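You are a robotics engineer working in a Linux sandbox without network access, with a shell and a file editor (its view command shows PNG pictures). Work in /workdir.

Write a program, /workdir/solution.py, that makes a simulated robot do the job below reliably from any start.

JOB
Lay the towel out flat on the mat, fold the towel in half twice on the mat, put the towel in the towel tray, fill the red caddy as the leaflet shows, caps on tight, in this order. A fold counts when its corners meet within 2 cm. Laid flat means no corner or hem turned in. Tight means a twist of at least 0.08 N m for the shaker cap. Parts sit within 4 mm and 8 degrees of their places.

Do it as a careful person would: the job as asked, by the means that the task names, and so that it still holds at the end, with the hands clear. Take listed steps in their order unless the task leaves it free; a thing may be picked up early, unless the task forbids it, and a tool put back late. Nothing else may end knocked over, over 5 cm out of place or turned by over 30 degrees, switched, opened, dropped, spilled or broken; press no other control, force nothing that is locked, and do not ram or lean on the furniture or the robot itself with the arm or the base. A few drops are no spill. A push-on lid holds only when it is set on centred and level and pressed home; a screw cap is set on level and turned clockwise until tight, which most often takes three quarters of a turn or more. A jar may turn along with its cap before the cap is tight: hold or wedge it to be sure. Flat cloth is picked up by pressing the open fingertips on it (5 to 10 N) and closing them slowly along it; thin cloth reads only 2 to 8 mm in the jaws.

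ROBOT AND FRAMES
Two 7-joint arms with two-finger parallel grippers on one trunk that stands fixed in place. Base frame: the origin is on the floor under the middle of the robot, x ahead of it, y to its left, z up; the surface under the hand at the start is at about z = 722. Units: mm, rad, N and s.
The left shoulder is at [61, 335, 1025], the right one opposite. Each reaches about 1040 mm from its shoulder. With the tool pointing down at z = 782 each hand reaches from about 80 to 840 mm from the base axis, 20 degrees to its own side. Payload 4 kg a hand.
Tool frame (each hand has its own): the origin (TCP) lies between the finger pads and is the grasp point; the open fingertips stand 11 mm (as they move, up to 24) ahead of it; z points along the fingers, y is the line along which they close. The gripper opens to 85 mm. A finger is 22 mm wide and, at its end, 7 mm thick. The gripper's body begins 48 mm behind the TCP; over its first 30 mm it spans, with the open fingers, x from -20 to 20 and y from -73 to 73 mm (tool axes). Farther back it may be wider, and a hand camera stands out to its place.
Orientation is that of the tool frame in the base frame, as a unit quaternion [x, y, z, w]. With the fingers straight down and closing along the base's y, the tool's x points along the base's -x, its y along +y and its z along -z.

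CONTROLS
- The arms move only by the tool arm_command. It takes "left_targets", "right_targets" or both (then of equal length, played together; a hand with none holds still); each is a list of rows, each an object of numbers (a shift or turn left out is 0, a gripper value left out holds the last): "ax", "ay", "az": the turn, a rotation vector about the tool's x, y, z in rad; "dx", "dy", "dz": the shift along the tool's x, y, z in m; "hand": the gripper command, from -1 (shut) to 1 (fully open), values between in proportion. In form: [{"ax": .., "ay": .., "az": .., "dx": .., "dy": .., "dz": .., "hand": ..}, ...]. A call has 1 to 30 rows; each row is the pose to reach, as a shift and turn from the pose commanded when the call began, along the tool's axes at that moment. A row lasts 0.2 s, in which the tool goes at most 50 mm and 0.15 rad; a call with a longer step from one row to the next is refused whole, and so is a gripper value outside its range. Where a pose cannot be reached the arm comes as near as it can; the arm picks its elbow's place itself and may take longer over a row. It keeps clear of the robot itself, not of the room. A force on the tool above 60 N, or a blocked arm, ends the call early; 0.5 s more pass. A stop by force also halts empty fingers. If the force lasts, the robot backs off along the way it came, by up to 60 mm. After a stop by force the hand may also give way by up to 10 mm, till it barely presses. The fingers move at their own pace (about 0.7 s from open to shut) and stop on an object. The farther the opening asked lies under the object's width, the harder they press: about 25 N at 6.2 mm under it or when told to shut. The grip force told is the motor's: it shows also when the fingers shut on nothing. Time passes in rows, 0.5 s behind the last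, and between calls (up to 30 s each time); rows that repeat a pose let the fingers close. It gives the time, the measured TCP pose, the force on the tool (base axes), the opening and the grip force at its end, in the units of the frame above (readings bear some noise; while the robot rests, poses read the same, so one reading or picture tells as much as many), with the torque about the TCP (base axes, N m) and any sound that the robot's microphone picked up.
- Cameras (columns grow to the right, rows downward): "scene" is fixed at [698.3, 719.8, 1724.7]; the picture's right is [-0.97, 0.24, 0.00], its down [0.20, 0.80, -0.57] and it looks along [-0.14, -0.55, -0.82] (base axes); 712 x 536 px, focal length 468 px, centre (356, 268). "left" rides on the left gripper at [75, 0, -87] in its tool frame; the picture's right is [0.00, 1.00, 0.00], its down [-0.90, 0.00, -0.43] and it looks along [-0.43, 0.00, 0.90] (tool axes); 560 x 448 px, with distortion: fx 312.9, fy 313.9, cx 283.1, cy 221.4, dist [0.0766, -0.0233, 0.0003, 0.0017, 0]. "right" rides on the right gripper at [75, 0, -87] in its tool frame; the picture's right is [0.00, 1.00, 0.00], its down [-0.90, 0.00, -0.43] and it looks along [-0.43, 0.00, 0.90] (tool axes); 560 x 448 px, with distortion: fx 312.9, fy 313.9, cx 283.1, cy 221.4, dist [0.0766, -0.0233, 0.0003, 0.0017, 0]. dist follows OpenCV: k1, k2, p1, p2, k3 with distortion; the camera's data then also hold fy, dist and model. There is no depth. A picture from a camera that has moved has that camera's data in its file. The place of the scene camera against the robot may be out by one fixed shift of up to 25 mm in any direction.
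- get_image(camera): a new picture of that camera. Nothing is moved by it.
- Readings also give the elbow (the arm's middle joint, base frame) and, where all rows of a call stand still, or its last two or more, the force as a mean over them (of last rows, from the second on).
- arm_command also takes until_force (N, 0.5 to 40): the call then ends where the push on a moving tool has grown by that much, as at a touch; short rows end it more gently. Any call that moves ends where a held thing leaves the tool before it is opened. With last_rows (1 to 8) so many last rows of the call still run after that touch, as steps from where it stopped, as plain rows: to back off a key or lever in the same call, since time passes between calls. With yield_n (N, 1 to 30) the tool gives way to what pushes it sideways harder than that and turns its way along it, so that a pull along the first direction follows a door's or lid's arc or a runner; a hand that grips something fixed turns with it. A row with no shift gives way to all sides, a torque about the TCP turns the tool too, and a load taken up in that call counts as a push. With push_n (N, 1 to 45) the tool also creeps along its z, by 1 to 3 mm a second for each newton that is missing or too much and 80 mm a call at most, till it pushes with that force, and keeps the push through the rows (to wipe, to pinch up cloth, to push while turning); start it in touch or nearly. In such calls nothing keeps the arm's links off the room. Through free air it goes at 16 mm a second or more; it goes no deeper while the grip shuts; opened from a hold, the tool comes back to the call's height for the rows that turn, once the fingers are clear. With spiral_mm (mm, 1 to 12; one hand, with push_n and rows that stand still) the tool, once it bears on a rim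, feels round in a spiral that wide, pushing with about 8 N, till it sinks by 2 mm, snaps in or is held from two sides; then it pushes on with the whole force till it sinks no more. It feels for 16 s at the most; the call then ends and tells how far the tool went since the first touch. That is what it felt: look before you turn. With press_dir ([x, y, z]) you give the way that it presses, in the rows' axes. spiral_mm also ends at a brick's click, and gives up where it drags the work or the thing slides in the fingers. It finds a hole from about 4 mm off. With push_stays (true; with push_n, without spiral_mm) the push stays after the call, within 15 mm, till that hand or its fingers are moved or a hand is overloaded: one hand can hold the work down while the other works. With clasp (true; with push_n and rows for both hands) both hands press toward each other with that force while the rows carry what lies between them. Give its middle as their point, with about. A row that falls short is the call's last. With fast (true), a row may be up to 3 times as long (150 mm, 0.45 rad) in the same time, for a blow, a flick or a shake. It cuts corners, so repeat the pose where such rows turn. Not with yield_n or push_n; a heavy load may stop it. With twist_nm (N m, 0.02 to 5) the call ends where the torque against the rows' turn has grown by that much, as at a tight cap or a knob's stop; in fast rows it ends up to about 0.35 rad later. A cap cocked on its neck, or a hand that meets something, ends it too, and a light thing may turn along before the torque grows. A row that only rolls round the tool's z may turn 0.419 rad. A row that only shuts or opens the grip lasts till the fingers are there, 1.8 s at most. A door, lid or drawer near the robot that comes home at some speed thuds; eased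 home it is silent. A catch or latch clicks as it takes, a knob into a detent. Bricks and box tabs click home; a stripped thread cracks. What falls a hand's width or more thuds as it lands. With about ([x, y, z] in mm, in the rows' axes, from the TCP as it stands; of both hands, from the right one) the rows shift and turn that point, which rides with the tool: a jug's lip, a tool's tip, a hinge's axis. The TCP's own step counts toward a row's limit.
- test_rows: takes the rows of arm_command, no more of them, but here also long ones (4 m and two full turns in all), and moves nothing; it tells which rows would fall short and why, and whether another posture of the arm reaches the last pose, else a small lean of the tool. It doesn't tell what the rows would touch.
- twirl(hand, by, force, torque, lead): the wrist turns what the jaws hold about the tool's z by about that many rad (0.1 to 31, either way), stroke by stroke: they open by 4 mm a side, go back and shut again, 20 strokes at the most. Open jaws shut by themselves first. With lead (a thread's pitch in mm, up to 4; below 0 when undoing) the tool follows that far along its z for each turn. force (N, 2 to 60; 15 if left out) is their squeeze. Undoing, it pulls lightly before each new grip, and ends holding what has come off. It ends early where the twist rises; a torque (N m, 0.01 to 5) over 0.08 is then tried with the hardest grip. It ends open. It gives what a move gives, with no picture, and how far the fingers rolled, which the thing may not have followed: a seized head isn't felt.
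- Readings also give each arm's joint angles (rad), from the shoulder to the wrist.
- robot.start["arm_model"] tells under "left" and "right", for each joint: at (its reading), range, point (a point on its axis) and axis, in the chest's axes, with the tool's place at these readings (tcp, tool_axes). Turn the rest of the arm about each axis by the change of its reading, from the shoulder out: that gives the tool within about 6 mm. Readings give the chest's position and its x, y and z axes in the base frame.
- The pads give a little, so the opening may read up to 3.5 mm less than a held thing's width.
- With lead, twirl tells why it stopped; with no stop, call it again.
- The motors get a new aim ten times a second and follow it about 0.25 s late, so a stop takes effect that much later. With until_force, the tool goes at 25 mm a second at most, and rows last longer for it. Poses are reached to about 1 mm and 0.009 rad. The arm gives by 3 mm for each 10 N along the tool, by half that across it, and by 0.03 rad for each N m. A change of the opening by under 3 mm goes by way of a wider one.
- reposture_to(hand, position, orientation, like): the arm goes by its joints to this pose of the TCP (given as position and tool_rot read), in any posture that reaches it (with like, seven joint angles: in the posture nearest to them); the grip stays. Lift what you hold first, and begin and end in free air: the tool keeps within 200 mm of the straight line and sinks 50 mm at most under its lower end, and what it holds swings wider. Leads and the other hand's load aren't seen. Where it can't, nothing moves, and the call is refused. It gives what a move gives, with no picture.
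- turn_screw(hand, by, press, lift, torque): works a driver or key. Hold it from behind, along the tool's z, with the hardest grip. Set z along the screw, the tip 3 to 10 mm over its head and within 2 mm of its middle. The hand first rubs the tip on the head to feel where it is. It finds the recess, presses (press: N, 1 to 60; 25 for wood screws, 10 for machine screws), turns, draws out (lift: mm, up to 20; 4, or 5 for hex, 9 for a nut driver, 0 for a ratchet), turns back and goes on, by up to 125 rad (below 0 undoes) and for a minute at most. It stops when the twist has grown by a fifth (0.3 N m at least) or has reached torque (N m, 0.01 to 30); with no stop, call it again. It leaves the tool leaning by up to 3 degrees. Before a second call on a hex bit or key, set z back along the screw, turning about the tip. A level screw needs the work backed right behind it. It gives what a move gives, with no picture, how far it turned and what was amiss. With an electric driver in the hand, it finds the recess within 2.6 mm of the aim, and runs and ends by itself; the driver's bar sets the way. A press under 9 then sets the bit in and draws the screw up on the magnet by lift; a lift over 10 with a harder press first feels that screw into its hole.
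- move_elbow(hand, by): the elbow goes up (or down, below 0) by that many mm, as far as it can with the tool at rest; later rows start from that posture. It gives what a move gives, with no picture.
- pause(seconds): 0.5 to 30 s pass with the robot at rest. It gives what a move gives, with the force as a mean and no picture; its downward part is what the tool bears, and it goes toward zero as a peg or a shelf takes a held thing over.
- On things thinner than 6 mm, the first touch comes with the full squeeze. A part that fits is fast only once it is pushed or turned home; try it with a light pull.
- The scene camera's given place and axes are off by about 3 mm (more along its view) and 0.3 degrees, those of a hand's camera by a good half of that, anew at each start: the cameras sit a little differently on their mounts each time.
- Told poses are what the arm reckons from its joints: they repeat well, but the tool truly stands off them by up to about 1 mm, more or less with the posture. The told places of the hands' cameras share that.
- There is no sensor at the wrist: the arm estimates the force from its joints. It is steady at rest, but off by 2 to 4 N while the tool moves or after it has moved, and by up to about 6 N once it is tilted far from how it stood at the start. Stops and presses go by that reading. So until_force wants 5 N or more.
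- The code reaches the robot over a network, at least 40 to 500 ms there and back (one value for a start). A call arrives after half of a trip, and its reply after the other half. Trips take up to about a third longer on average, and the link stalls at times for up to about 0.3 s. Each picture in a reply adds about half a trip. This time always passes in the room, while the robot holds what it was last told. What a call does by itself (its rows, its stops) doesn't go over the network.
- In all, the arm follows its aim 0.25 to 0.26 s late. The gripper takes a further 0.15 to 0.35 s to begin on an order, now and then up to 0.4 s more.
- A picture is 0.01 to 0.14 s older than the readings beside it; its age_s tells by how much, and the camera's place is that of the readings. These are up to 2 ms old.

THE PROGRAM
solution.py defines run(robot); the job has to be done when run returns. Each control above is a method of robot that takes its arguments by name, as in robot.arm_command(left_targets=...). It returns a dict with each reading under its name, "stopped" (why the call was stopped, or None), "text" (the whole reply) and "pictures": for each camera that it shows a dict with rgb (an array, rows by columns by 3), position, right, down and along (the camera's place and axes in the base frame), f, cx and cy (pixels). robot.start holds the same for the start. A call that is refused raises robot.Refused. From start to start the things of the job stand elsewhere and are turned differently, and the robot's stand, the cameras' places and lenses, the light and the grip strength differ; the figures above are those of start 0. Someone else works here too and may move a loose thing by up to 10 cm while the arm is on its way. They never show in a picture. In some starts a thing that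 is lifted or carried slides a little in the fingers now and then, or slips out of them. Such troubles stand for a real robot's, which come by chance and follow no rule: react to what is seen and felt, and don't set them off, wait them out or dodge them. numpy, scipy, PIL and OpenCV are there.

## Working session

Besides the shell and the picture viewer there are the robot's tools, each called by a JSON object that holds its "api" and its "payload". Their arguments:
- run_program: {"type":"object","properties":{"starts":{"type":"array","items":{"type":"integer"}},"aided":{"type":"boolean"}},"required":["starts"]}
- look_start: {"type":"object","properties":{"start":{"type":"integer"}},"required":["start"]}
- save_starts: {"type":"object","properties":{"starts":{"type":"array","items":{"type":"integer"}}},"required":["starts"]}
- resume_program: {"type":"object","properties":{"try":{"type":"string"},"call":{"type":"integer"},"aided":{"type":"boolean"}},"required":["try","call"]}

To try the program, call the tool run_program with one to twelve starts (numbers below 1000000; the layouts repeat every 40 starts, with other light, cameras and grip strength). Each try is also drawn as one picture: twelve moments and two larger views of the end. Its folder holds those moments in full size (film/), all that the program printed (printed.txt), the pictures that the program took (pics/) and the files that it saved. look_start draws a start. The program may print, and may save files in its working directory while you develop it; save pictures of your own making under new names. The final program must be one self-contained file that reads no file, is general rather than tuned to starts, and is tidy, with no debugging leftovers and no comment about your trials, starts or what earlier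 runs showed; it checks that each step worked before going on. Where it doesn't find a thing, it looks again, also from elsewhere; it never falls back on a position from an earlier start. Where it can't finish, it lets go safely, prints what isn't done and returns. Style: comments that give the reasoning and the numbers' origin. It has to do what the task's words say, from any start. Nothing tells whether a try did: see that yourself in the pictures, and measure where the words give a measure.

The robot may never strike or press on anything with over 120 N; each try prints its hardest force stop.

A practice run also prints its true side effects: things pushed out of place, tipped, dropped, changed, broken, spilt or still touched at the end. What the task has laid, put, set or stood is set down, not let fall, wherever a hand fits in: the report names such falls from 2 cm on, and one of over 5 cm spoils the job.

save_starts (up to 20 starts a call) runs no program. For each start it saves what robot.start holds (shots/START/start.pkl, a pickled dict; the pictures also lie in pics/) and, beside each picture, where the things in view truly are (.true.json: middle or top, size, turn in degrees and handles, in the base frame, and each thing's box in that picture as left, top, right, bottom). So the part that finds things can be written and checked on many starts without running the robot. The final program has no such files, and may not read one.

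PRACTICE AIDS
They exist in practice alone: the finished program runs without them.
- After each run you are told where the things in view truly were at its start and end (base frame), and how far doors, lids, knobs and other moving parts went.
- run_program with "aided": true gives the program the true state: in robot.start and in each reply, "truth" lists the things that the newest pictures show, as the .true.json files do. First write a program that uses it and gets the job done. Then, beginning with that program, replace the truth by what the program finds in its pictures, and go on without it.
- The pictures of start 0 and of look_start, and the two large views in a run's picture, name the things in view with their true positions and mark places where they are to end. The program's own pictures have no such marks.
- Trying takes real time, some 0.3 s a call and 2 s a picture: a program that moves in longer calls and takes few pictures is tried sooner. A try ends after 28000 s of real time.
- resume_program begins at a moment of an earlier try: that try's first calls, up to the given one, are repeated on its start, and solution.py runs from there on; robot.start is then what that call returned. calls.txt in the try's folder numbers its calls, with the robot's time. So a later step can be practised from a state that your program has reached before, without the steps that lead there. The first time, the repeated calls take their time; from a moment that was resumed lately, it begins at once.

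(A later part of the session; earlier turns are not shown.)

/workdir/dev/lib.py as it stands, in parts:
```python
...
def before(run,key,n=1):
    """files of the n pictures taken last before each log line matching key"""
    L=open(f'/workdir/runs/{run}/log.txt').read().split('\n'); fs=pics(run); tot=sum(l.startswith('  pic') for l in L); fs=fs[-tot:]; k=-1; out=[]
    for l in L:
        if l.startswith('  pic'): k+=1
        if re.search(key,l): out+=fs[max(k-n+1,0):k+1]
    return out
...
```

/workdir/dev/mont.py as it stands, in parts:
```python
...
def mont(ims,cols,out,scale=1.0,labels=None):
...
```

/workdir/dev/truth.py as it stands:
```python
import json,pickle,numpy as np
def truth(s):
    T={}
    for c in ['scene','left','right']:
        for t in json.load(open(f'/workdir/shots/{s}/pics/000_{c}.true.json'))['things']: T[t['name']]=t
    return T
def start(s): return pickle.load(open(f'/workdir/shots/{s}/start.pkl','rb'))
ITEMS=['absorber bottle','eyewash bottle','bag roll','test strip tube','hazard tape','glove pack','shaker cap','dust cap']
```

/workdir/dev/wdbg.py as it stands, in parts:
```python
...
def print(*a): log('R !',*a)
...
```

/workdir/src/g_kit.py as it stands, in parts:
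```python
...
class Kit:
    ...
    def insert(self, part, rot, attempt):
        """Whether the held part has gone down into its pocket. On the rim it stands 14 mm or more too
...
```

```bash
cd /workdir; for n in $(seq 60 101); do d=$(ls -d runs/$(printf %03d $n)_* 2>/dev/null | head -1); [ -n "$d" ] && echo "== $(basename $d): $(grep '^R' $d/log.txt 2>/dev/null | sed 's/^R //' | tr '\n' '|' | sed 's/, /,/g' | cut -c1-330)"; done
```

```text
== 060_start20: hang T2 [-88,-159,-242] R [-24,59,-356] apart 127 0.11 [0.8,3.2]|yaw-0.2 T2 [-77,-155,-251] R [-20,61,-362] apart 126 0.1 [0.8,3.6]|yaw1.4 T2 [-29,-201,-251] R [-16,45,-364] apart 114 0.1 [0.8,2.4]|back T2 [182,-172,-49] R [309,53,-45] apart 127 0.46 [0.8,2.4]|hang2 T2 [-35,-184,-246] R [-11,48,-364] apart 119 0.09 [0.8,2.4]|for
== 061_start20: flat [336,402,232,215] [20,12] 0.681 0.72 38 err [75,3,9,40]|EXC d(hung,hang + 35.0,width - 4.0)],45.0)|    ~~~~~~~~~~^^^^^^^^^^^^^^^^^^^^^^^^^^^^^^^^^^^^^^^^^^^^^^^^^^^^^^^^^^^^^^^^^^^^^^^^^^^^^^^^^^^^^|  File "solution.py",line 684,in sweep|    raise Setback("the arms stopped short with the towel")|<run_path>.Setback: the arms
== 062_start0: flat [390,384,253,229] [12,3] 0.778 0.81 22 err [35,2,7,53]|flat [385,395,292,290] [4,17] 0.945 0.98 11 err [3,1,7,26]|flat [382,393,288,290] [5,14] 0.931 0.97 15 err [6,2,1,25]|flat [393,390,291,289] [3,5] 0.946 0.99 7 err [4,2,7,2]|w [2.9,2.9] |seen 380 [197,198,293,299] pairs [3,3] [4,2]|mis 3 [199,296]|w [11.2,8.7] [10.4,3.6
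== 063_start0: 60 0.0 0 [[11.2,4.4],[10.4,4.4],[10.1,4.4]]|60 0.0 -85 [[12.3,11.2],[12.0,10.8],[11.6,10.8]]|60 0.0 85 [[6.8,4.8],[4.4,4.8]]|
== 064_start0: 60 0.35 0 [[4.4,4.4]]|60 0.35 -85 [[4.0,4.4]]|60 0.35 85 [[4.0,3.2]]|
== 065_start0: 50 0.0 0 [[8.0,4.4],[6.1,4.4],[3.6,4.4]]|50 0.0 -85 [[4.0,4.4]]|50 0.0 85 [[4.4,4.0]]|
== 066_start0: 70 0.0 0 [[7.6,4.4],[4.8,4.4]]|70 0.0 -85 [[8.4,4.8],[4.4,4.8]]|70 0.0 85 [[11.2,4.0],[11.2,4.0],[11.2,4.0]]|
== 067_start0: 60 0.45 0 [[10.8,4.0],[11.2,4.0],[11.2,4.0]]|60 0.45 -85 [[5.5,10.8],[5.5,10.4],[5.5,8.7]]|60 0.45 85 [[6.8,3.6],[6.1,3.6],[4.0,3.6]]|
== 068_start0: 52 0.45 0 [[6.1,3.6],[4.4,3.6]]|52 0.45 -85 [[10.4,10.4],[10.4,10.1],[10.4,10.1]]|52 0.45 85 [[3.6,3.2]]|
== 069_start0: w [10.4,8.4] [9.7,3.6]|seen 330 [222,191,144,191] 72 [[-23,4],[24,-14],[24,32],[-25,-21]] dz 2 top 30|mis 41 [148,200]|seen 330 [228,193,153,207] 81 [[-25,-7],[25,24],[25,22],[-25,-38]] dz 19 top 32|mis 74 [148,200]|
== 070_start0: w [4.4,12.3] [4.4,12.3]|seen 330 [204,194,156,157] 36 [[-6,-20],[4,-2],[0,16],[2,4]] dz 2 top 35|mis 19 [148,200]|EXC ^^^^^^^^^^^^^^^^^^^^^^^^^^^^^^^^^^^^^|  File "solution.py",line 685,in sweep|    self.check_hold(paths)|    ~~~~~~~~~~~~~~~^^^^^^^|  File "solution.py",line 626,in check_hold|    raise Setback("the %s hand doesn'
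== 071_start0: w [6.1,4.8]|seen 330 [205,194,151,158] 18 [[-4,-9],[4,7],[2,7],[-2,-6]] dz 4 top 25|mis 17 [148,200]|seen 330 [207,195,155,154] 14 [[-4,-4],[4,6],[2,4],[0,-6]] dz 5 top 23|mis 14 [148,200]|
== 072_start0: flat [393,390,291,289] [3,5] 0.946 0.99 7 err [4,1,7,2]|seen 380 [197,198,292,298] pairs [4,2] [5,2]|mis 2 [199,296]|w left 7.6|w right 4.0|seen 330 [215,199,148,153] 20 [[4,-10],[10,7],[-6,4],[-8,-1]] dz 0 top 27|mis 15 [148,200]|seen 330 [213,197,151,162] 18 [[1,-8],[8,8],[-4,4],[-6,-4]] dz 2 top 21|mis 26 [148,200]|
== 073_start11: tray ([-1,1],0.0)|mat [651,4]|seen 420 [82,211,227,260] d3 [90,101,153,187,219,244] d2 [101,244] 0.32 63|flat [388,394,279,293] [21,3] 0.923 0.96 27 err [3,1,5,16]|flat [395,395,294,292] [2,3] 0.965 1.0 7 err [2,2,3,2]|seen 380 [199,199,296,297] pairs [5,2] [4,-1]|mis 2 [199,296]|w left 4.4|w right 3.7|seen 330 [207,198,152,149]
== 074_start11: w left 5.2|w right 4.1|sweep tip [480,-90,773] [[-38,-88,-49],[-36,-90,-50],[-25,105,-50],[-29,103,-48]] top 80 [5.2,4.1]|sweep tip [482,-90,873] [[-34,-8,-104],[-32,-7,-112],[-23,-2,-124],[-30,2,-115]] top 179 [4.8,4.1]|sweep tip [482,-20,878] [[-34,1,-104],[-32,3,-112],[-23,8,-124],[-30,7,-116]] top 183 [4.8,4.1]|sweep tip [48
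== 075_start11: z132 tip [483,100,859] [[-38,5,-102],[-36,6,-111],[-26,14,-122],[-33,13,-114]] top 165 [4.8,4.1]|z98 tip [483,4,826] [[-37,11,-99],[-32,31,-103],[-26,47,-103],[-31,44,-102]] top 131 [4.8,4.1]|z14 tip [484,-140,742] [[-40,77,-16],[-31,100,-19],[-24,117,-19],[-28,115,-16]] top 50 [4.8,4.1]|end tip [483,-187,827] [[-42,89,-101],[-3
== 076_start11: z132 tip [483,-125,860] [[-32,-4,-104],[-31,-4,-113],[-22,0,-125],[-29,1,-115]] top 166 [4.8,4.1]|z75 tip [483,-30,802] [[-37,-60,-78],[-34,-63,-79],[-24,-68,-79],[-32,-50,-79]] top 108 [4.8,4.1]|z14 tip [483,34,743] [[-39,-97,-17],[-37,-99,-18],[-28,-104,-19],[-35,-89,-20]] top 51 [4.8,4.1]|end tip [483,82,826] [[-44,-119,-100]
== 077_start11: z132 tip [483,-125,858] [[-32,-9,-99],[-28,3,-113],[-21,8,-125],[-25,16,-122]] top 157 [4.4,4.1]|z75 tip [483,-30,802] [[-42,-66,-78],[-37,-70,-79],[-26,-70,-79],[-31,-58,-79]] top 97 [4.4,4.1]|z21 tip [483,35,749] [[-43,-101,-23],[-37,-106,-23],[-25,-111,-26],[-30,-100,-26]] top 45 [4.4,4.1]|end tip [445,97,789] [[-2,-141,-63],
== 078_start11: z132 tip [483,20,859] [[-33,-2,-109],[-32,-1,-116],[-20,12,-123],[-28,12,-111]] top 163 [4.8,4.1]|z75 tip [482,-76,803] [[-35,36,-79],[-30,62,-80],[-23,78,-80],[-31,71,-77]] top 107 [4.8,4.1]|z18 tip [483,-140,746] [[-35,81,-21],[-30,103,-23],[-23,118,-23],[-30,110,-19]] top 51 [4.8,4.1]|end tip [484,-176,829] [[-38,86,-104],[-3
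== 079_start11: hang tip [482,-90,870] [[-29,0,-109],[-29,3,-116],[-19,1,-126],[-25,2,-121]] top 173 [5.2,4.1]|z75 tip [481,-95,806] [[-35,25,-83],[-30,54,-83],[-20,79,-83],[-26,80,-81]] top 108 [5.2,4.1]|z14 tip [482,-160,745] [[-37,73,-20],[-29,98,-22],[-19,119,-22],[-23,119,-19]] top 46 [5.2,4.1]|end tip [481,-206,830] [[-39,86,-105],[-31,11
== 080_start11: hang tip [481,-90,872] [[-24,-6,-113],[-23,-4,-122],[-16,2,-128],[-23,6,-123]] top 173 [5.2,4.1]|z75 tip [481,-95,805] [[-31,22,-81],[-23,57,-82],[-19,73,-82],[-22,78,-81]] top 107 [5.2,4.1]|z14 tip [481,-160,745] [[-34,71,-20],[-23,100,-22],[-18,115,-22],[-21,118,-21]] top 47 [5.2,4.1]|end tip [481,-206,830] [[-37,84,-104],[-26
== 081_start11: hang tip [484,-90,869] [[-26,-2,-107],[-24,0,-117],[-21,6,-124],[-29,8,-115]] top 177 [5.2,4.1]|EXC (robot)|         ~~~~^^^^^^^|  File "solution.py",line 1743,in body|    T.sweep([st(end-way*d,z)],25.0)|    ~~~~~~~^^^^^^^^^^^^^^^^^^^^^^^^|  File "solution.py",line 696,in sweep|    raise Setback("the arms stopped short with the 
== 082_start11: before tip [556,-33,1122] [[459,-235,1],[463,-236,1],[460,61,1],[455,59,3]] top 15 [85.1,85.1]|L tip [475,-215,724] [[457,-216,14],[463,-217,0],[454,52,1],[449,50,3]] top 16 [1.9,85.1]|R tip [475,-214,731] [[454,-209,15],[465,-225,1],[457,53,1],[452,51,3]] top 29 [1.9,4.1]|up tip [474,-181,767] [[453,-177,51],[474,-234,1],[458,5
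== 083_start11: trial 26 1.5 12|press -2.1 [-1,0,12] [ 0.19  0.24 -0.23]|L tip [474,-216,725] [[460,-218,16],[462,-221,0],[457,57,1],[453,55,3]] top 19 2.2|up tip [473,-211,739] [[459,-214,30],[462,-232,1],[457,57,1],[453,55,3]] top 32 1.9|trial 26 2.5 12|press -2.7 [-3,1,9] [ 0.2  -0.1  -0.12]|L tip [472,25,724] [[453,-227,1],[460,-245,1],[458
== 084_start11: trial 36 2.0 12|press -4.0 [0,0,12] [ 0.16  0.35 -0.12]|L tip [474,-208,724] [[460,-213,7],[464,-213,1],[458,59,1],[454,57,3]] top 18 10.4|up tip [473,-202,739] [[458,-207,22],[461,-207,14],[458,59,1],[454,57,3]] top 33 10.4|trial 36 0.0 12|press -3.0 [-2,-1,8] [-0.3   0.04  0.05]|L tip [477,26,724] [[450,-220,1],[455,-219,1],[4
== 085_start11: L tip [474,-198,723] [[460,-201,6],[465,-201,1],[458,58,1],[453,56,3]] top 19 [7.8,85.1]|R tip [474,-195,730] [[459,-195,9],[466,-199,6],[465,57,1],[460,55,3]] top 35 [5.9,2.2]|up tip [472,-170,761] [[458,-170,40],[464,-173,36],[464,62,1],[460,60,3]] top 70 [5.5,2.2]|mid tip [473,-91,806] [[458,-92,85],[465,-95,81],[464,60,1],[4
== 086_start11: L tip [475,-189,725] [[460,-191,1],[462,-201,1],[457,56,1],[452,55,3]] top 21 [5.5,85.1]|R tip [475,-188,733] [[461,-190,5],[468,-202,1],[457,57,1],[452,55,3]] top 28 [4.1,4.4]|up tip [473,-162,758] [[458,-165,30],[466,-173,21],[457,60,1],[452,58,3]] top 55 [4.1,4.4]|mid tip [473,-93,806] [[459,-95,78],[467,-105,70],[457,59,1],[
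== 087_start11: variant 0|L tip [474,-198,724] [[459,-202,5],[464,-201,1],[458,58,1],[453,56,3]] top 21 [7.8,85.1]|down tip [472,12,741] [[457,11,19],[461,8,16],[463,61,1],[458,59,3]] top 46 [6.3,3.0]|open tip [472,24,749] [[458,23,26],[459,21,25],[463,61,1],[458,60,3]] top 39 [24.4,24.1]|wiped tip [472,58,760] [[453,33,23],[457,25,24],[463,61,
== 088_start11: variant 1|L tip [474,-198,723] [[460,-201,6],[465,-201,1],[458,58,1],[453,56,3]] top 19 [7.8,85.1]|down tip [472,13,736] [[457,13,15],[464,10,11],[464,62,1],[460,60,3]] top 44 [5.5,2.2]|open tip [472,28,743] [[457,32,25],[461,25,24],[464,62,1],[459,61,3]] top 39 [30.0,30.3]|wiped tip [472,61,743] [[457,32,25],[461,26,25],[464,62
== 089_start11: variant 2|L tip [474,-199,724] [[459,-202,6],[465,-202,1],[456,56,1],[452,54,3]] top 20 [7.8,85.1]|down tip [472,2,767] [[457,1,45],[464,-2,41],[464,61,1],[459,59,3]] top 73 [6.3,2.2]|open tip [472,17,774] [[451,44,22],[453,35,22],[464,61,1],[459,59,4]] top 22 [30.0,30.0]|wiped tip [471,56,774] [[451,44,22],[453,35,22],[464,61,1
== 090_start11: variant 0|L tip [474,-198,723] [[460,-201,6],[465,-201,1],[458,58,1],[453,56,3]] top 19 [7.8,85.1]|rel tip [472,23,854] [[463,44,26],[464,33,27],[465,62,1],[461,60,4]] top 27 [39.6,40.0]|wiped tip [465,64,729] [[460,65,4],[461,60,6],[467,66,1],[462,64,2]] top 18 [0.0,40.0]|end tip [465,65,788] [[460,59,17],[461,55,16],[467,66,1]
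== 091_start11: variant 1|L tip [474,-198,724] [[459,-202,5],[464,-201,1],[458,58,1],[453,56,3]] top 21 [7.8,85.1]|rel tip [471,22,855] [[455,41,22],[458,32,23],[463,61,1],[459,59,4]] top 23 [40.3,40.0]|wiped tip [466,45,730] [[453,52,8],[455,44,7],[463,61,1],[459,59,5]] top 20 [0.0,40.0]|pressed tip [466,45,732] [[453,51,10],[455,43,9],[463,61
== 092_start11: variant 2|L tip [474,-198,724] [[459,-202,5],[464,-201,1],[458,58,1],[453,56,3]] top 21 [7.8,85.1]|rel tip [470,22,856] [[461,48,24],[461,34,26],[464,62,1],[459,60,4]] top 26 [40.3,39.6]|wiped tip [465,56,727] [[464,99,24],[462,87,24],[470,113,1],[464,112,4]] top 24 [0.0,39.6]|end tip [465,57,786] [[465,101,24],[463,91,24],[470,
== 093_start11: variant 0|L tip [474,-199,724] [[459,-202,6],[465,-202,1],[456,56,1],[452,54,3]] top 20 [7.8,85.1]|rel tip [472,22,855] [[457,43,24],[460,32,25],[464,61,1],[459,60,4]] top 25 [40.0,40.0]|wiped tip [466,35,727] [[461,82,21],[460,79,18],[470,97,1],[465,96,5]] top 21 [34.0,40.0]|ironed tip [466,34,726] [[461,84,18],[459,77,15],[471
== 094_start11: variant 1|L tip [474,-198,724] [[459,-202,5],[464,-201,1],[458,58,1],[453,56,3]] top 21 [7.8,85.1]|rel tip [471,22,855] [[455,41,22],[458,32,23],[463,61,1],[459,59,4]] top 23 [40.3,40.0]|wiped tip [466,34,727] [[461,79,18],[461,75,17],[473,94,1],[468,93,5]] top 19 [34.4,40.0]|ironed tip [467,34,726] [[461,80,16],[462,76,14],[473
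== 095_start11: variant 2|L tip [498,-200,724] [[465,-212,7],[465,-203,1],[455,54,1],[448,49,3]] top 25 [5.5,85.1]|rel tip [496,22,856] [[451,45,25],[453,18,26],[457,67,1],[450,62,3]] top 26 [40.0,40.3]|wiped tip [479,65,728] [[454,91,14],[449,77,8],[465,102,1],[457,99,4]] top 20 [0.0,40.3]|end tip [480,65,788] [[454,87,19],[449,73,16],[465,102
== 096_start11: variant 0|L tip [474,-198,724] [[459,-202,5],[464,-201,1],[458,58,1],[453,56,3]] top 21 [7.8,85.1]|rel tip [471,22,855] [[453,43,21],[456,34,22],[465,62,1],[460,60,4]] top 22 [40.3,40.0]|wiped tip [467,33,731] [[451,53,9],[453,40,17],[465,62,1],[460,60,5]] top 18 [34.4,40.0]|ironed tip [466,33,725] [[453,48,12],[454,37,19],[464,
== 097_start11: variant 1|L tip [475,-196,724] [[460,-199,5],[464,-199,1],[457,57,1],[453,55,3]] top 22 [5.9,85.1]|rel tip [471,21,855] [[455,39,27],[456,27,27],[459,62,1],[454,60,3]] top 27 [40.0,40.0]|regrasp tip [470,32,736] [[456,36,30],[456,34,27],[462,65,1],[458,60,17]] top 30 [2.2,40.0]|back tip [469,-12,770] [[455,-1,59],[455,-3,58],[45
== 098_start11: variant 0|L tip [476,15,724] [[457,-231,1],[461,-233,1],[463,18,2],[461,20,14]] top 28 [7.8,85.1]|R tip [474,14,729] [[466,-233,1],[470,-235,1],[461,16,2],[456,22,12]] top 29 [7.0,4.8]|hung tip [474,0,998] [[457,-4,37],[460,-6,7],[462,2,272],[457,8,281]] top 298 [7.0,4.4]|laid tip [474,-175,853] [[442,-48,4],[482,19,1],[462,-173
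== 099_start11: variant 0|L tip [474,-198,723] [[460,-201,6],[465,-201,1],[458,58,1],[453,56,3]] top 19 [7.8,85.1]|rel tip [478,34,849] [[466,47,26],[469,39,27],[463,61,1],[459,59,3]] top 27 [39.6,39.6]|regrasp tip [468,37,736] [[468,40,28],[469,39,26],[464,62,1],[460,59,7]] top 28 [2.2,39.6]|back tip [470,-42,766] [[469,-32,53],[470,-34,53],[4
== 100_start11: variant 1|L tip [475,-196,724] [[460,-199,5],[464,-199,1],[457,57,1],[453,55,3]] top 22 [5.9,85.1]|rel tip [478,31,849] [[460,47,26],[459,38,25],[458,63,1],[453,62,3]] top 26 [40.3,40.0]|regrasp tip [470,36,738] [[462,38,29],[459,37,25],[458,64,1],[454,63,4]] top 29 [2.2,40.0]|back tip [469,-22,779] [[460,-10,63],[458,-12,62],[4
== 101_start11: w left 5.2|w right 8.5|seen 330 [210,203,151,152] 24 [[-3,0],[-5,-12],[6,6],[2,6]] dz 12 top 19|mis 15 [148,200]|w left 5.5|w right 5.5|seen 330 [215,188,149,150] 26 [[-8,-11],[-6,-8],[8,9],[4,9]] dz 8 top 22|mis 11 [148,200]|
```

```bash
cd /workdir; for n in 36 37 38 39 40 41 42 43 44; do echo "=== e$n"; cat dev/e$n.py | cut -c1-260; done | head -190
```

```text
=== e36
def snap(A,w,cam='left'):
    A.picture(cam); C=own()[ORDER]; t=(Cloth(A).tip('left')); log('R',w,'tip',R0(t),str(R0(C-(0,0,722))).replace(', ',','),'top',round(TRUTH['towel']['top_z']-722),[A.width(h) for h in HANDS])
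def scoop(T,hand,xy,inside,band,tilt,lean,push=8.0):
    op=band+14.0; yaw=angle_of(-left_of(inside))
    tip=at(xy+inside*(band-op/2),MAT_Z+2.0+tilt*op/2)
    T.pinch({hand:T.holding(hand,tip,yaw,inside*tilt+heading(yaw)*lean,heading(yaw),60.0)},{hand:inside},op,push)
def body(robot):
    A,T=resumed(robot); ORDER[:]=json.load(open('/workdir/runs/073_start11/outl.json'))[-1]['order']; FLAT[0]=own()
    o=Outline(A.look('left')); k=variant(); band=[26.0,18.0,34.0][k]; snap(A,'before')
    near,far=o.side(-LEFT); u=unit(far-near); n=left_of(u); f2,n2=o.side(LEFT)
    T.check_hold=lambda h:None
    scoop(T,'left',near+u*16,n,band,0.08,0.0); snap(A,'L')
    leans=(vec(0.3,-0.45),vec(-0.22,0.0))
    T.sweep([{'left':T.holding('left',T.tip('left')+UP*7,0.0,leans[0])}])
    scoop(T,'right',far-u*20,n,band,0.2,0.0); snap(A,'R','right')
    st=T.edge_carrier(n,lambda z:leans); c=T.between_tips(); L=296-2*band
    T.sweep([st(c+n*0.12*L,45.0)],20.0); snap(A,'up')
    T.sweep([st(c+n*0.3*L,80.0),st(c+n*0.5*L,95.0)],20.0); snap(A,'mid')
    T.sweep([st(c+n*0.75*L,70.0),st(c+n*0.93*L,30.0),st(c+n*L,12.0)],20.0); snap(A,'down')
    T.release(n,36.0); snap(A,'end'); T.survey(c+n*190,330.0)
=== e37
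def snap(A,w,cam='left'):
    A.picture(cam); C=own()[ORDER]; t=(Cloth(A).tip('left')); log('R',w,'tip',R0(t),str(R0(C-(0,0,722))).replace(', ',','),'top',round(TRUTH['towel']['top_z']-722),A.width('left'))
def scoop(T,hand,xy,inside,yaw,band,dh,push,gap=7.0):
    A=T.arms; op=band+gap
    def pose(w,z=None):
        tilt=min(dh/(w+7.0),0.16); p,r=T.holding(hand,at(xy+inside*(band-w/2),MAT_Z+2.0+dh/2),yaw,inside*tilt,heading(yaw),60.0)
        return (p if z is None else at(p,z)),r
    p,r=pose(op); A.travel({hand:(p+UP*40,r)},{hand:op}); A.move(hand,p+UP*6,step=8.0); A.pause(); t0=vec(*A.last[hand+'_torque']); f0=A.force(hand)
    A.move(hand,p,step=4.0); A.play({hand:[(p,r)]*5},push_n=push,push_stays=True); log('R press',R1(A.pos(hand)[2]-p[2]),R0(A.force(hand)-f0),np.round(vec(*A.last[hand+'_torque'])-t0,3))
    ws=np.r_[op,np.linspace(op,0,8),0,0]; z=A.pos(hand)[2]
    A.play({hand:[pose(w,z) for w in ws]},{hand:ws},push_n=push)
def body(robot):
    A,T=resumed(robot); ORDER[:]=json.load(open('/workdir/runs/073_start11/outl.json'))[-1]['order']; FLAT[0]=own()
    o=Outline(A.look('left')); k=variant()
    for sgn,(band,dh,push) in zip((-1,1),[((26,1.5,12),(26,2.5,12)),((36,2.0,12),(36,0.0,12))][k]):
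        near,far=sorted(o.side(LEFT*sgn),key=lambda p:p[0]); u=unit(far-near); n=-left_of(u)*sgn
        if sgn>0: near=at(own()[ORDER][2],0)[:2]
        log('R trial',band,dh,push); scoop(T,'left',near+u*16,n,angle_of(u),band,dh,push); snap(A,'L')
        T.rise(['left'],25.0); snap(A,'up'); T.rise(['left'],-20.0); A.grip('left',40.0); T.rise(['left'],60.0); A.picture('left')
=== e38
def snap(A,w,cam='left'):
    A.picture(cam); C=own()[ORDER]; t=(Cloth(A).tip('left')); log('R',w,'tip',R0(t),str(R0(C-(0,0,722))).replace(', ',','),'top',round(TRUTH['towel']['top_z']-722),[A.width(h) for h in HANDS])
def scoop(T,hand,xy,inside,yaw,band,dh,push,gap=7.0):
    A=T.arms; op=band+gap
    def pose(w,z=None):
        tilt=min(dh/(w+7.0),0.16); p,r=T.holding(hand,at(xy+inside*(band-w/2),MAT_Z+2.0+dh/2),yaw,inside*tilt,heading(yaw),60.0)
        return (p if z is None else at(p,z)),r
    p,r=pose(op); A.travel({hand:(p+UP*40,r)},{hand:op}); A.move(hand,p+UP*6,step=8.0)
    A.move(hand,p,step=4.0)
    ws=np.r_[op,op,op,np.linspace(op,0,8),0,0]; z=A.pos(hand)[2]
    A.play({hand:[pose(w,z) for w in ws]},{hand:ws},push_n=push)
def body(robot):
    A,T=resumed(robot); ORDER[:]=json.load(open('/workdir/runs/073_start11/outl.json'))[-1]['order']; FLAT[0]=own()
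    o=Outline(A.look('left')); k=variant(); band,dh,gap=[(44.0,2.2,7.0),(54.0,0.0,-7.0)][k]
    near,far=o.side(-LEFT); u=unit(far-near); n=left_of(u)
    T.check_hold=lambda h:None
    scoop(T,'left',near+u*16,n,angle_of(u),band,dh,10.0,gap); snap(A,'L')
    leans=(vec(0.3,-0.45),vec(-0.22,0.0))
    T.sweep([{'left':T.holding('left',T.tip('left')+UP*7,0.0,leans[0])}])
    scoop(T,'right',far-u*20,n,angle_of(u),band,dh,10.0,gap); snap(A,'R','right')
    st=T.edge_carrier(n,lambda z:leans); c=T.between_tips(); L=296-2*band
    T.sweep([st(c+n*0.12*L,40.0)],20.0); snap(A,'up')
    T.sweep([st(c+n*0.3*L,68.0),st(c+n*0.5*L,80.0)],20.0); snap(A,'mid')
    T.sweep([st(c+n*0.75*L,60.0),st(c+n*0.93*L,28.0),st(c+n*L,12.0)],20.0); snap(A,'down')
    T.release(n,60.0); snap(A,'end'); T.survey(c+n*170,330.0)
=== e39
def snap(A,w,cam='left'):
    A.picture(cam); C=own()[ORDER]; t=(Cloth(A).tip('left')); log('R',w,'tip',R0(t),str(R0(C-(0,0,722))).replace(', ',','),'top',round(TRUTH['towel']['top_z']-722),[A.width(h) for h in HANDS])
def scoop(T,hand,xy,inside,yaw,band,dh,push,gap=7.0):
    A=T.arms; op=band+gap
    def pose(w,z=None):
        tilt=min(dh/(w+7.0),0.16); p,r=T.holding(hand,at(xy+inside*(band-w/2),MAT_Z+2.0+dh/2),yaw,inside*tilt,heading(yaw),60.0)
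        return (p if z is None else at(p,z)),r
    p,r=pose(op); A.travel({hand:(p+UP*40,r)},{hand:op}); A.move(hand,p+UP*6,step=8.0)
    A.move(hand,p,step=4.0)
    ws=np.r_[op,op,op,np.linspace(op,0,8),0,0]; z=A.pos(hand)[2]
    A.play({hand:[pose(w,z) for w in ws]},{hand:ws},push_n=push)
def body(robot):
    A,T=resumed(robot); ORDER[:]=json.load(open('/workdir/runs/073_start11/outl.json'))[-1]['order']; FLAT[0]=own()
    o=Outline(A.look('left')); k=variant(); band,dh,gap=(44.0,2.2,7.0); log('R variant',k)
    near,far=o.side(-LEFT); u=unit(far-near); n=left_of(u)
    T.check_hold=lambda h:None
    scoop(T,'left',near+u*16,n,angle_of(u),band,dh,10.0,gap); snap(A,'L')
    leans=(vec(0.3,-0.45),vec(-0.22,0.0))
    T.sweep([{'left':T.holding('left',T.tip('left')+UP*7,0.0,leans[0])}])
    scoop(T,'right',far-u*20,n,angle_of(u),band,dh,10.0,gap)
    st=T.edge_carrier(n,lambda z:leans); c=T.between_tips(); L=296-2*band
    T.sweep([st(c+n*0.12*L,40.0),st(c+n*0.3*L,68.0),st(c+n*0.5*L,80.0)],20.0)
    def opening(op,wipe,rise=0.0,**o):
        ws=np.linspace(0,op,5); P={h:A.pose(h) for h in HANDS}
        A.play({h:[(P[h][0]+P[h][1][:,1]*np.sign(P[h][1][:2,1]@n)*w/2*0+at(n*w/2,w/2*abs(P[h][1][2,1])),P[h][1]) for w in ws] for h in HANDS},{h:ws for h in HANDS}); snap(A,'open')
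        A.play({h:A.line(h,A.pos(h)+at(n*wipe,rise),step=12.0) for h in HANDS},**o); snap(A,'wiped')
        T.rise(HANDS,90.0)
    if k==0:
        st=T.edge_carrier(n,lambda z:(vec(0.3,-0.7),vec(-0.22,-0.6)))
        T.sweep([st(c+n*0.75*L,60.0),st(c+n*0.93*L,30.0),st(c+n*L,16.0)],20.0); snap(A,'down'); opening(24.0,45.0,15.0)
    if k==1:
        T.sweep([st(c+n*0.75*L,60.0),st(c+n*0.93*L,28.0),st(c+n*L,12.0)],20.0); snap(A,'down'); opening(30.0,55.0)
    if k==2:
        T.sweep([st(c+n*0.75*L,62.0),st(c+n*0.95*L,42.0)],20.0); snap(A,'down'); opening(30.0,50.0)
    snap(A,'end'); T.survey(c+n*170,330.0)
=== e40
def snap(A,w,cam='left'):
    A.picture(cam); C=own()[ORDER]; t=(Cloth(A).tip('left')); log('R',w,'tip',R0(t),str(R0(C-(0,0,722))).replace(', ',','),'top',round(TRUTH['towel']['top_z']-722),[A.width(h) for h in HANDS])
def scoop(T,hand,xy,inside,yaw,band,dh,push,gap=7.0):
    A=T.arms; op=band+gap
    def pose(w,z=None):
        tilt=min(dh/(w+7.0),0.16); p,r=T.holding(hand,at(xy+inside*(band-w/2),MAT_Z+2.0+dh/2),yaw,inside*tilt,heading(yaw),60.0)
        return (p if z is None else at(p,z)),r
    p,r=pose(op); A.travel({hand:(p+UP*40,r)},{hand:op}); A.move(hand,p+UP*6,step=8.0)
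    A.move(hand,p,step=4.0)
    ws=np.r_[op,op,op,np.linspace(op,0,8),0,0]; z=A.pos(hand)[2]
    A.play({hand:[pose(w,z) for w in ws]},{hand:ws},push_n=push)
def body(robot):
    A,T=resumed(robot); ORDER[:]=json.load(open('/workdir/runs/073_start11/outl.json'))[-1]['order']; FLAT[0]=own()
    o=Outline(A.look('left')); k=variant(); band,dh,gap=(44.0,2.2,7.0); log('R variant',k)
    near,far=o.side(-LEFT); u=unit(far-near); n=left_of(u)
    T.check_hold=lambda h:None
    scoop(T,'left',near+u*16,n,angle_of(u),band,dh,10.0,gap); snap(A,'L')
    leans=(vec(0.3,-0.45),vec(-0.22,0.0))
    T.sweep([{'left':T.holding('left',T.tip('left')+UP*7,0.0,leans[0])}])
    scoop(T,'right',far-u*20,n,angle_of(u),band,dh,10.0,gap)
    st=T.edge_carrier(n,lambda z:leans); c=T.between_tips(); L=296-2*band
    T.sweep([st(c+n*0.12*L,40.0),st(c+n*0.3*L,68.0),st(c+n*0.5*L,80.0)],20.0)
    def opening(op,wipe,rise=0.0,**o):
        ws=np.linspace(0,op,5); P={h:A.pose(h) for h in HANDS}
        A.play({h:[(P[h][0]+P[h][1][:,1]*np.sign(P[h][1][:2,1]@n)*w/2*0+at(n*w/2,w/2*abs(P[h][1][2,1])),P[h][1]) for w in ws] for h in HANDS},{h:ws for h in HANDS}); snap(A,'open')
        A.play({h:A.line(h,A.pos(h)+at(n*wipe,rise),step=12.0) for h in HANDS},**o); snap(A,'wiped')
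        T.rise(HANDS,90.0)
    T.sweep([st(c+n*0.75*L,62.0),st(c+n*0.95*L,36.0)],20.0); T.release(n,40.0); snap(A,'rel')
    e=near+n*296+u*12
    def P(xy,z): return T.holding('left',at(xy,MAT_Z+z),angle_of(u))
    A.travel({'right':T.park('right'),'left':P(e-n*65,60)},{'left':0.0})
    if k==0:
        A.play({'left':A.route('left',[P(e-n*60,9),P(e-n*30,7),P(e+n*8,6)],10.0)}); snap(A,'wiped')
    if k==1:
        A.play({'left':A.route('left',[P(e-n*60,12),P(e-n*25,12),P(e-n*12,8)],10.0)}); snap(A,'wiped')
        for d in (12,30):
            A.move('left',*P(e-n*d,14)); A.move('left',*P(e-n*d,5),step=4.0); A.play({'left':[A.pose('left')]*6},push_n=8.0); A.move('left',*P(e-n*d,14));snap(A,'pressed')
    if k==2:
        A.play({'left':A.route('left',[P(e-n*55,12),P(e-n*50,4)],10.0)})
        A.play({'left':[A.pose('left')]*3+A.line('left',A.pos('left')+at(n*50,0),step=10.0)},push_n=3.0); snap(A,'wiped')
    T.rise(['left'],60.0)
    snap(A,'end'); T.survey(c+n*170,330.0)
=== e41
def snap(A,w,cam='left'):
    A.picture(cam); C=own()[ORDER]; t=(Cloth(A).tip('left')); log('R',w,'tip',R0(t),str(R0(C-(0,0,722))).replace(', ',','),'top',round(TRUTH['towel']['top_z']-722),[A.width(h) for h in HANDS])
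def scoop(T,hand,xy,inside,yaw,band,dh,push,gap=7.0):
    A=T.arms; op=band+gap
    def pose(w,z=None):
        tilt=min(dh/(w+7.0),0.16); p,r=T.holding(hand,at(xy+inside*(band-w/2),MAT_Z+2.0+dh/2),yaw,inside*tilt,heading(yaw),60.0)
        return (p if z is None else at(p,z)),r
    p,r=pose(op); A.travel({hand:(p+UP*40,r)},{hand:op}); A.move(hand,p+UP*6,step=8.0)
    A.move(hand,p,step=4.0)
    ws=np.r_[op,op,op,np.linspace(op,0,8),0,0]; z=A.pos(hand)[2]
    A.play({hand:[pose(w,z) for w in ws]},{hand:ws},push_n=push)
def body(robot):
    A,T=resumed(robot); ORDER[:]=json.load(open('/workdir/runs/073_start11/outl.json'))[-1]['order']; FLAT[0]=own()
    o=Outline(A.look('left')); k=variant(); band,dh,gap=(44.0,2.2,7.0); log('R variant',k)
    near,far=o.side(-LEFT); u=unit(far-near); n=left_of(u)
    T.check_hold=lambda h:None
    scoop(T,'left',near+u*(40 if k==2 else 16),n,angle_of(u),band,dh,10.0,gap); snap(A,'L')
    leans=(vec(0.3+0.15*(k==2),-0.45),vec(-0.22,0.0))
    T.sweep([{'left':T.holding('left',T.tip('left')+UP*7,0.0,leans[0])}])
    scoop(T,'right',far-u*20,n,angle_of(u),band,dh,10.0,gap)
    st=T.edge_carrier(n,lambda z:leans); c=T.between_tips(); L=296-2*band
    T.sweep([st(c+n*0.12*L,40.0),st(c+n*0.3*L,68.0),st(c+n*0.5*L,80.0)],20.0)
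    def opening(op,wipe,rise=0.0,**o):
        ws=np.linspace(0,op,5); P={h:A.pose(h) for h in HANDS}
        A.play({h:[(P[h][0]+P[h][1][:,1]*np.sign(P[h][1][:2,1]@n)*w/2*0+at(n*w/2,w/2*abs(P[h][1][2,1])),P[h][1]) for w in ws] for h in HANDS},{h:ws for h in HANDS}); snap(A,'open')
        A.play({h:A.line(h,A.pos(h)+at(n*wipe,rise),step=12.0) for h in HANDS},**o); snap(A,'wiped')
        T.rise(HANDS,90.0)
    T.sweep([st(c+n*0.75*L,62.0),st(c+n*0.95*L,36.0)],20.0); T.release(n,40.0); snap(A,'rel')
    e=near+n*296+u*12
    def P(xy,z): return T.holding('left',at(xy,MAT_Z+z),angle_of(u))
    op=0.0 if k==2 else 34.0
    A.travel({'right':T.park('right'),'left':P(e-n*(60+op/2),60)},{'left':op})
    if k==2:
        e=e+u*14; A.play({'left':A.route('left',[P(e-n*60,9),P(e-n*30,7),P(e+n*8,6)],10.0)}); snap(A,'wiped')
    else:
        e=e-n*(op/2+6); dz=24-tips_ahead(op)
        A.play({'left':A.route('left',[P(e-n*48,9-dz),P(e-n*25,7-dz),P(e,6-dz)],10.0)}); snap(A,'wiped')
        lo=(20.0,26.0)[k]; ws=np.r_[op,op,op,op,np.linspace(op,lo,3),lo,lo,lo,np.linspace(lo,op,3),op,op,op]
        A.play({'left':[A.pose('left')]*len(ws)},{'left':ws},push_n=5.0); snap(A,'ironed')
    T.rise(['left'],60.0)
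    snap(A,'end'); T.survey(c+n*170,330.0)
=== e42
def snap(A,w,cam='left'):
```

```bash
cd /workdir; cat dev/mont.py; for s in 43 55; do echo == $s; awk '/^R m/{c++} c>=1 && c<3' runs/108_start$s/log.txt | cut -c1-230 | head -60; done
```

```text
import cv2,numpy as np,sys
def mont(ims,cols,out,scale=1.0,labels=None):
    ims=[cv2.resize(i,None,fx=scale,fy=scale,interpolation=cv2.INTER_AREA if scale<1 else cv2.INTER_CUBIC) if scale!=1 else i.copy() for i in ims]
    h=max(i.shape[0] for i in ims);w=max(i.shape[1] for i in ims)
    rows=(len(ims)+cols-1)//cols
    M=np.zeros((rows*h,cols*w,3),np.uint8)
    for k,i in enumerate(ims):
        if i.ndim==2: i=cv2.cvtColor(i,cv2.COLOR_GRAY2BGR)
        if labels is not None: cv2.putText(i,str(labels[k]),(3,14),0,0.5,(0,255,255),1)
        M[k//cols*h:k//cols*h+i.shape[0],k%cols*w:k%cols*w+i.shape[1]]=i
    cv2.imwrite(out,M)
== 43
R m5 pairs [5, 1] [4, 1]
> scoop left [427.6, -193.1] [-0.0, 1.0] 0.01 44.0 7.0 2.2 10.0
  [349|550] n13 l [427,-176,799]>[427,-176,798] w50.9 F[0,0,0]  
  [351|552] n6 l [427,-176,756]>[427,-175,756] w50.9 F[1,0,0]  
  [352|553] n2 l [427,-176,749]>[428,-175,749] w50.9 F[1,0,0]  
  [356|560] n13 l [427,-153,749]>[428,-158,747] w6.7 F[2,-4,10] {'push_n': 10.0} 
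< scoop None
  [358|566] n5 l [422,-144,754]>[422,-141,751] w6.7 F[1,-2,7]  
> scoop right [589.6, -191.6] [-0.0, 1.0] 0.01 44.0 7.0 2.2 10.0
  [361|574] n10 r [589,-174,799]>[590,-175,800] w51.2 F[1,0,-2]  
  [363|578] n6 r [589,-174,756]>[588,-174,756] w51.2 F[1,0,-1]  
  [365|582] n2 r [589,-174,749]>[590,-173,749] w51.2 F[0,0,0]  
  [369|591] n13 r [589,-152,749]>[592,-156,747] w4.5 F[1,-6,8] {'push_n': 10.0} 
< scoop None
  [370|596] n3 r [598,-152,757]>[595,-147,751] w4.5 F[0,0,0]  
  [374|609] n16 l [429,80,776]>[428,83,773] w6.7 F[1,-2,-1] r [602,59,778]>[601,59,776] w4.5 F[0,0,-2]  
  [376|616] n5 l [428,103,777]>[427,102,776] w40.0 F[1,-1,0] r [601,79,780]>[601,78,780] w40.3 F[0,-1,-1]  
  [378|620] n3 l [427,102,866]>[427,102,867] w40.0 F[1,0,-1] r [577,60,870]>[578,60,870] w40.3 F[2,2,-1]  
> flatten_corner [428.0, 88.9] [1.0, -0.0]
  [382|623] n13 l [428,92,816]>[428,93,816] w44.0 F[1,0,1] r [430,-420,1080]>[429,-418,1081] w40.3 F[0,2,0]  
  [384|626] n4 l [428,92,759]>[428,92,758] w44.0 F[1,0,1]  
  [385|631] n1 l [428,92,758]>[428,92,759] w2.4 F[1,0,1]  
  [389|644] n15 l [428,108,760]>[429,108,759] w2.4 F[1,-1,0]  
  [391|650] n6 l [429,138,773]>[429,138,774] w20.0 F[1,0,-1]  
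  [392|650] n2 l [429,138,864]>[429,139,864] w20.0 F[1,1,-1]  
< flatten_corner None
  [397|653] n14 l [510,88,955]>[509,88,955] w85.1 F[1,0,1] r [430,-420,1080]>[430,-421,1081] w85.1 F[1,-1,0]  
  pic 49 left T [[430,131,739],[418,100,724],[423,100,723],[433,106,727]] 0.29 758.0
R m38 S36 [[3, -25], [-7, -31], [-12, -31]] dz 16
R ! the corners of the second fold don't meet
> put_down
  [403|658] n12 l [430,340,1080]>[429,340,1080] w85.1 F[3,-1,-1]  
  [404|660] n1 r [430,-420,1080]>[430,-420,1080] w85.1 F[1,-1,-1]  
< put_down []
> put_down
  [405|660] n1 l [430,340,1080]>[430,340,1080] w85.1 F[2,-1,0]  
  [406|661] n1 r [430,-420,1080]>[430,-420,1080] w85.1 F[1,-2,-2]  
< put_down []
  [407|662] n1 r [430,-420,1080]>[430,-419,1079] w85.1 F[2,-2,-1]  
> recover
  [408|662] n1 l [430,340,1080]>[430,340,1080] w85.1 F[2,-1,0]  
< recover None
> scan
  [410|663] n5 l [378,470,1070]>[378,471,1071] w85.1 F[1,-1,0]  
  pic 50 left T [[430,131,739],[418,100,724],[423,100,723],[433,106,727]] 0.29 758.0
  [412|666] n5 l [566,477,1070]>[567,477,1070] w85.1 F[1,-1,-1]  
  pic 51 left T [[430,131,739],[418,100,724],[423,100,723],[433,106,727]] 0.29 758.0
  [414|668] n4 l [745,480,1070]>[745,480,1070] w85.1 F[2,-1,0]  
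  pic 52 left T [[430,131,739],[418,100,724],[423,100,723],[433,106,727]] 0.29 758.0
  [417|670] n7 l [745,193,1070]>[744,193,1070] w85.1 F[2,1,0]  
  pic 53 left T [[430,131,739],[418,100,724],[423,100,723],[433,106,727]] 0.29 758.0
  [419|672] n4 l [565,196,1070]>[565,196,1070] w85.1 F[2,-1,0]  
  pic 54 left T [[430,131,739],[418,100,724],[423,100,723],[433,106,727]] 0.29 758.0
  [421|674] n5 l [378,203,1070]>[378,204,1071] w85.1 F[2,-1,0]  
  pic 55 left T [[430,131,739],[418,100,724],[423,100,723],[433,106,727]] 0.29 758.0
< scan None
K scan 8 of 8 {'glove': (8, 1, 0)}
> set_aside hazard tape -7.5
> sight hazard tape [[1.0, -0.0, 0.0], [-0.0, -1.0, 0.0], [0.0, 0.0, -1.0]]
  [426|679] n7 l [566,328,862]>[564,328,862] w85.1 F[1,1,-1]  
== 55
R m2 pairs [3, -2] [2, -4]
> scoop left [433.2, -239.8] [-0.0, 1.0] 0.02 44.0 7.0 2.2 10.0
  [260|419] n13 l [433,-222,799]>[434,-223,800] w51.1 F[0,2,-2]  
  [263|420] n6 l [433,-222,756]>[432,-221,756] w51.1 F[1,1,-2]  
  [264|421] n2 l [433,-222,749]>[433,-223,749] w51.1 F[0,1,-1]  
  [267|429] n13 l [432,-200,749]>[434,-204,747] w6.5 F[0,-2,10] {'push_n': 10.0} 
< scoop None
  [269|434] n5 l [427,-189,754]>[426,-188,751] w5.6 F[1,-1,6]  
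> scoop right [594.3, -235.8] [-0.0, 1.0] 0.02 44.0 7.0 2.2 10.0
  [272|441] n10 r [594,-218,799]>[594,-219,800] w51.1 F[1,0,0]  
  [274|444] n6 r [594,-218,756]>[594,-218,757] w51.1 F[0,-1,2]  
  [276|447] n2 r [594,-218,749]>[594,-218,748] w51.1 F[0,-2,0]  
  [279|458] n13 r [593,-196,748]>[595,-194,748] w2.3 F[0,-1,15] {'push_n': 10.0} 
< scoop None
  [280|461] n3 r [600,-190,757]>[599,-191,749] w2.3 F[2,-2,1]  
  [284|472] n16 l [432,33,776]>[431,36,771] w5.6 F[2,1,-4] r [605,13,778]>[604,13,778] w2.3 F[0,0,1]  
  [286|477] n5 l [431,56,775]>[431,56,776] w40.0 F[1,0,-3] r [604,33,782]>[604,33,782] w39.6 F[0,-1,1]  
  [288|478] n2 l [431,56,866]>[432,55,865] w40.0 F[0,1,-3] r [604,33,872]>[604,33,871] w39.6 F[0,-1,1]  
> flatten_corner [430.1, 42.2] [1.0, -0.0]
  [292|481] n13 l [430,46,816]>[430,47,817] w43.9 F[1,1,-4] r [430,-466,1080]>[429,-465,1080] w39.6 F[0,-1,-2]  
  [293|481] n4 l [430,46,759]>[430,46,758] w43.9 F[2,0,-3]  
  [294|483] n1 l [430,46,758]>[430,46,759] w1.6 F[2,1,-2]  
  [298|493] n15 l [430,62,760]>[430,62,759] w1.6 F[2,1,-1]  
  [300|496] n6 l [430,92,773]>[430,92,774] w20.3 F[3,0,-3]  
  [301|497] n2 l [430,92,864]>[429,91,864] w20.3 F[3,0,-2]  
< flatten_corner None
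  [305|499] n14 l [516,42,955]>[516,41,954] w85.1 F[2,1,-2] r [430,-466,1080]>[429,-468,1080] w84.8 F[0,-2,2]  
  pic 35 left T [[412,46,725],[425,52,752],[417,-2,735],[416,44,723]] 0.24 753.0
R m30 S57 [[-8, -54], [-9, -8], [-13, -6]] dz 29
  [311|502] n12 r [398,-387,1165]>[397,-387,1165] w84.8 F[0,-1,0] l [430,294,1080]>[430,295,1080] w85.1 F[2,1,-3]  
  pic 36 right T [[412,46,725],[425,52,752],[417,-2,735],[416,44,723]] 0.24 753.0
> stow Outline [[458.0, -388.5], 0.0]
> scoop left [437.9, -87.1] [-0.1, 1.0] 3.27 26.0 14.0 8.0 8.0
  [317|506] n23 l [438,-85,802]>[438,-87,802] w39.6 F[1,1,-1]  
  [319|507] n6 l [438,-85,759]>[438,-84,758] w39.6 F[1,1,0]  
  [320|508] n2 l [438,-85,752]>[438,-84,752] w39.6 F[1,0,-3]  
  [323|516] n13 l [435,-66,752]>[436,-68,749] w6.8 F[1,-2,6] {'push_n': 8.0} 
< scoop None
  [325|525] n6 l [431,-50,753]>[430,-47,750] w2.9 F[1,1,3]  
> scoop right [601.1, -65.9] [-0.1, 1.0] 0.13 26.0 14.0 8.0 8.0
  [329|540] n12 r [601,-64,802]>[603,-65,803] w39.6 F[1,0,1]  
  [331|546] n6 r [601,-64,759]>[600,-65,758] w39.6 F[0,0,1]  
  [333|552] n2 r [601,-64,752]>[601,-64,751] w39.6 F[0,-1,2]  
  [336|567] n13 r [598,-44,751]>[599,-43,747] w5.6 F[2,-3,7] {'push_n': 8.0} 
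< scoop None
  [337|572] n2 r [602,-39,756]>[600,-40,752] w5.6 F[3,0,1]  
  [342|599] n24 l [372,-429,755]>[371,-429,753] w2.9 F[1,2,1] r [543,-442,759]>[544,-441,760] w5.2 F[1,1,1]  
  [344|606] n5 l [371,-444,756]>[370,-444,757] w30.1 F[0,2,3] r [544,-456,763]>[543,-457,764] w30.4 F[1,1,0]  
  [345|608] n2 l [370,-444,847]>[370,-444,844] w29.5 F[2,0,-2] r [543,-457,854]>[543,-457,854] w30.4 F[2,-1,1]  
  [351|613] n26 r [398,-387,957]>[399,-388,958] w85.1 F[-1,0,3] l [430,293,1080]>[433,293,1080] w84.8 F[1,0,-2]  
  pic 37 right T [[360,-336,727],[353,-321,725],[347,-333,737],[362,-337,725]] 0.28 744.0
< stow Outline
  [353|615] n5 r [398,-387,1165]>[398,-386,1165] w85.1 F[0,-2,2] l [430,294,1080]>[429,293,1080] w84.8 F[1,1,-3]  
  pic 38 right T [[360,-336,727],[353,-321,725],[347,-333,737],[362,-337,725]] 0.28 744.0
```

```bash
cd /workdir; python3 - <<'E'
import sys;sys.path.insert(0,'dev')
from lib import *
ims=[]
for r in ('108_start43','108_start55'):
    for f in before(r,'^R m',1): ims.append(cv2.imread(f))
mont(ims,3,'dev/a.png')
print(len(ims))
E
ls runs/108_start43 runs/108_start43/film; cat runs/108_start43/printed.txt | head
```

```text
5
runs/108_start43:
calls.txt
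film
film.png
log.txt
outl.json
pics
printed.txt
solution.py

runs/108_start43/film:
00_0s.png
01_44s.png
02_81s.png
03_134s.png
04_170s.png
05_242s.png
06_303s.png
07_426s.png
08_529s.png
09_736s.png
10_864s.png
11_971s.png
```

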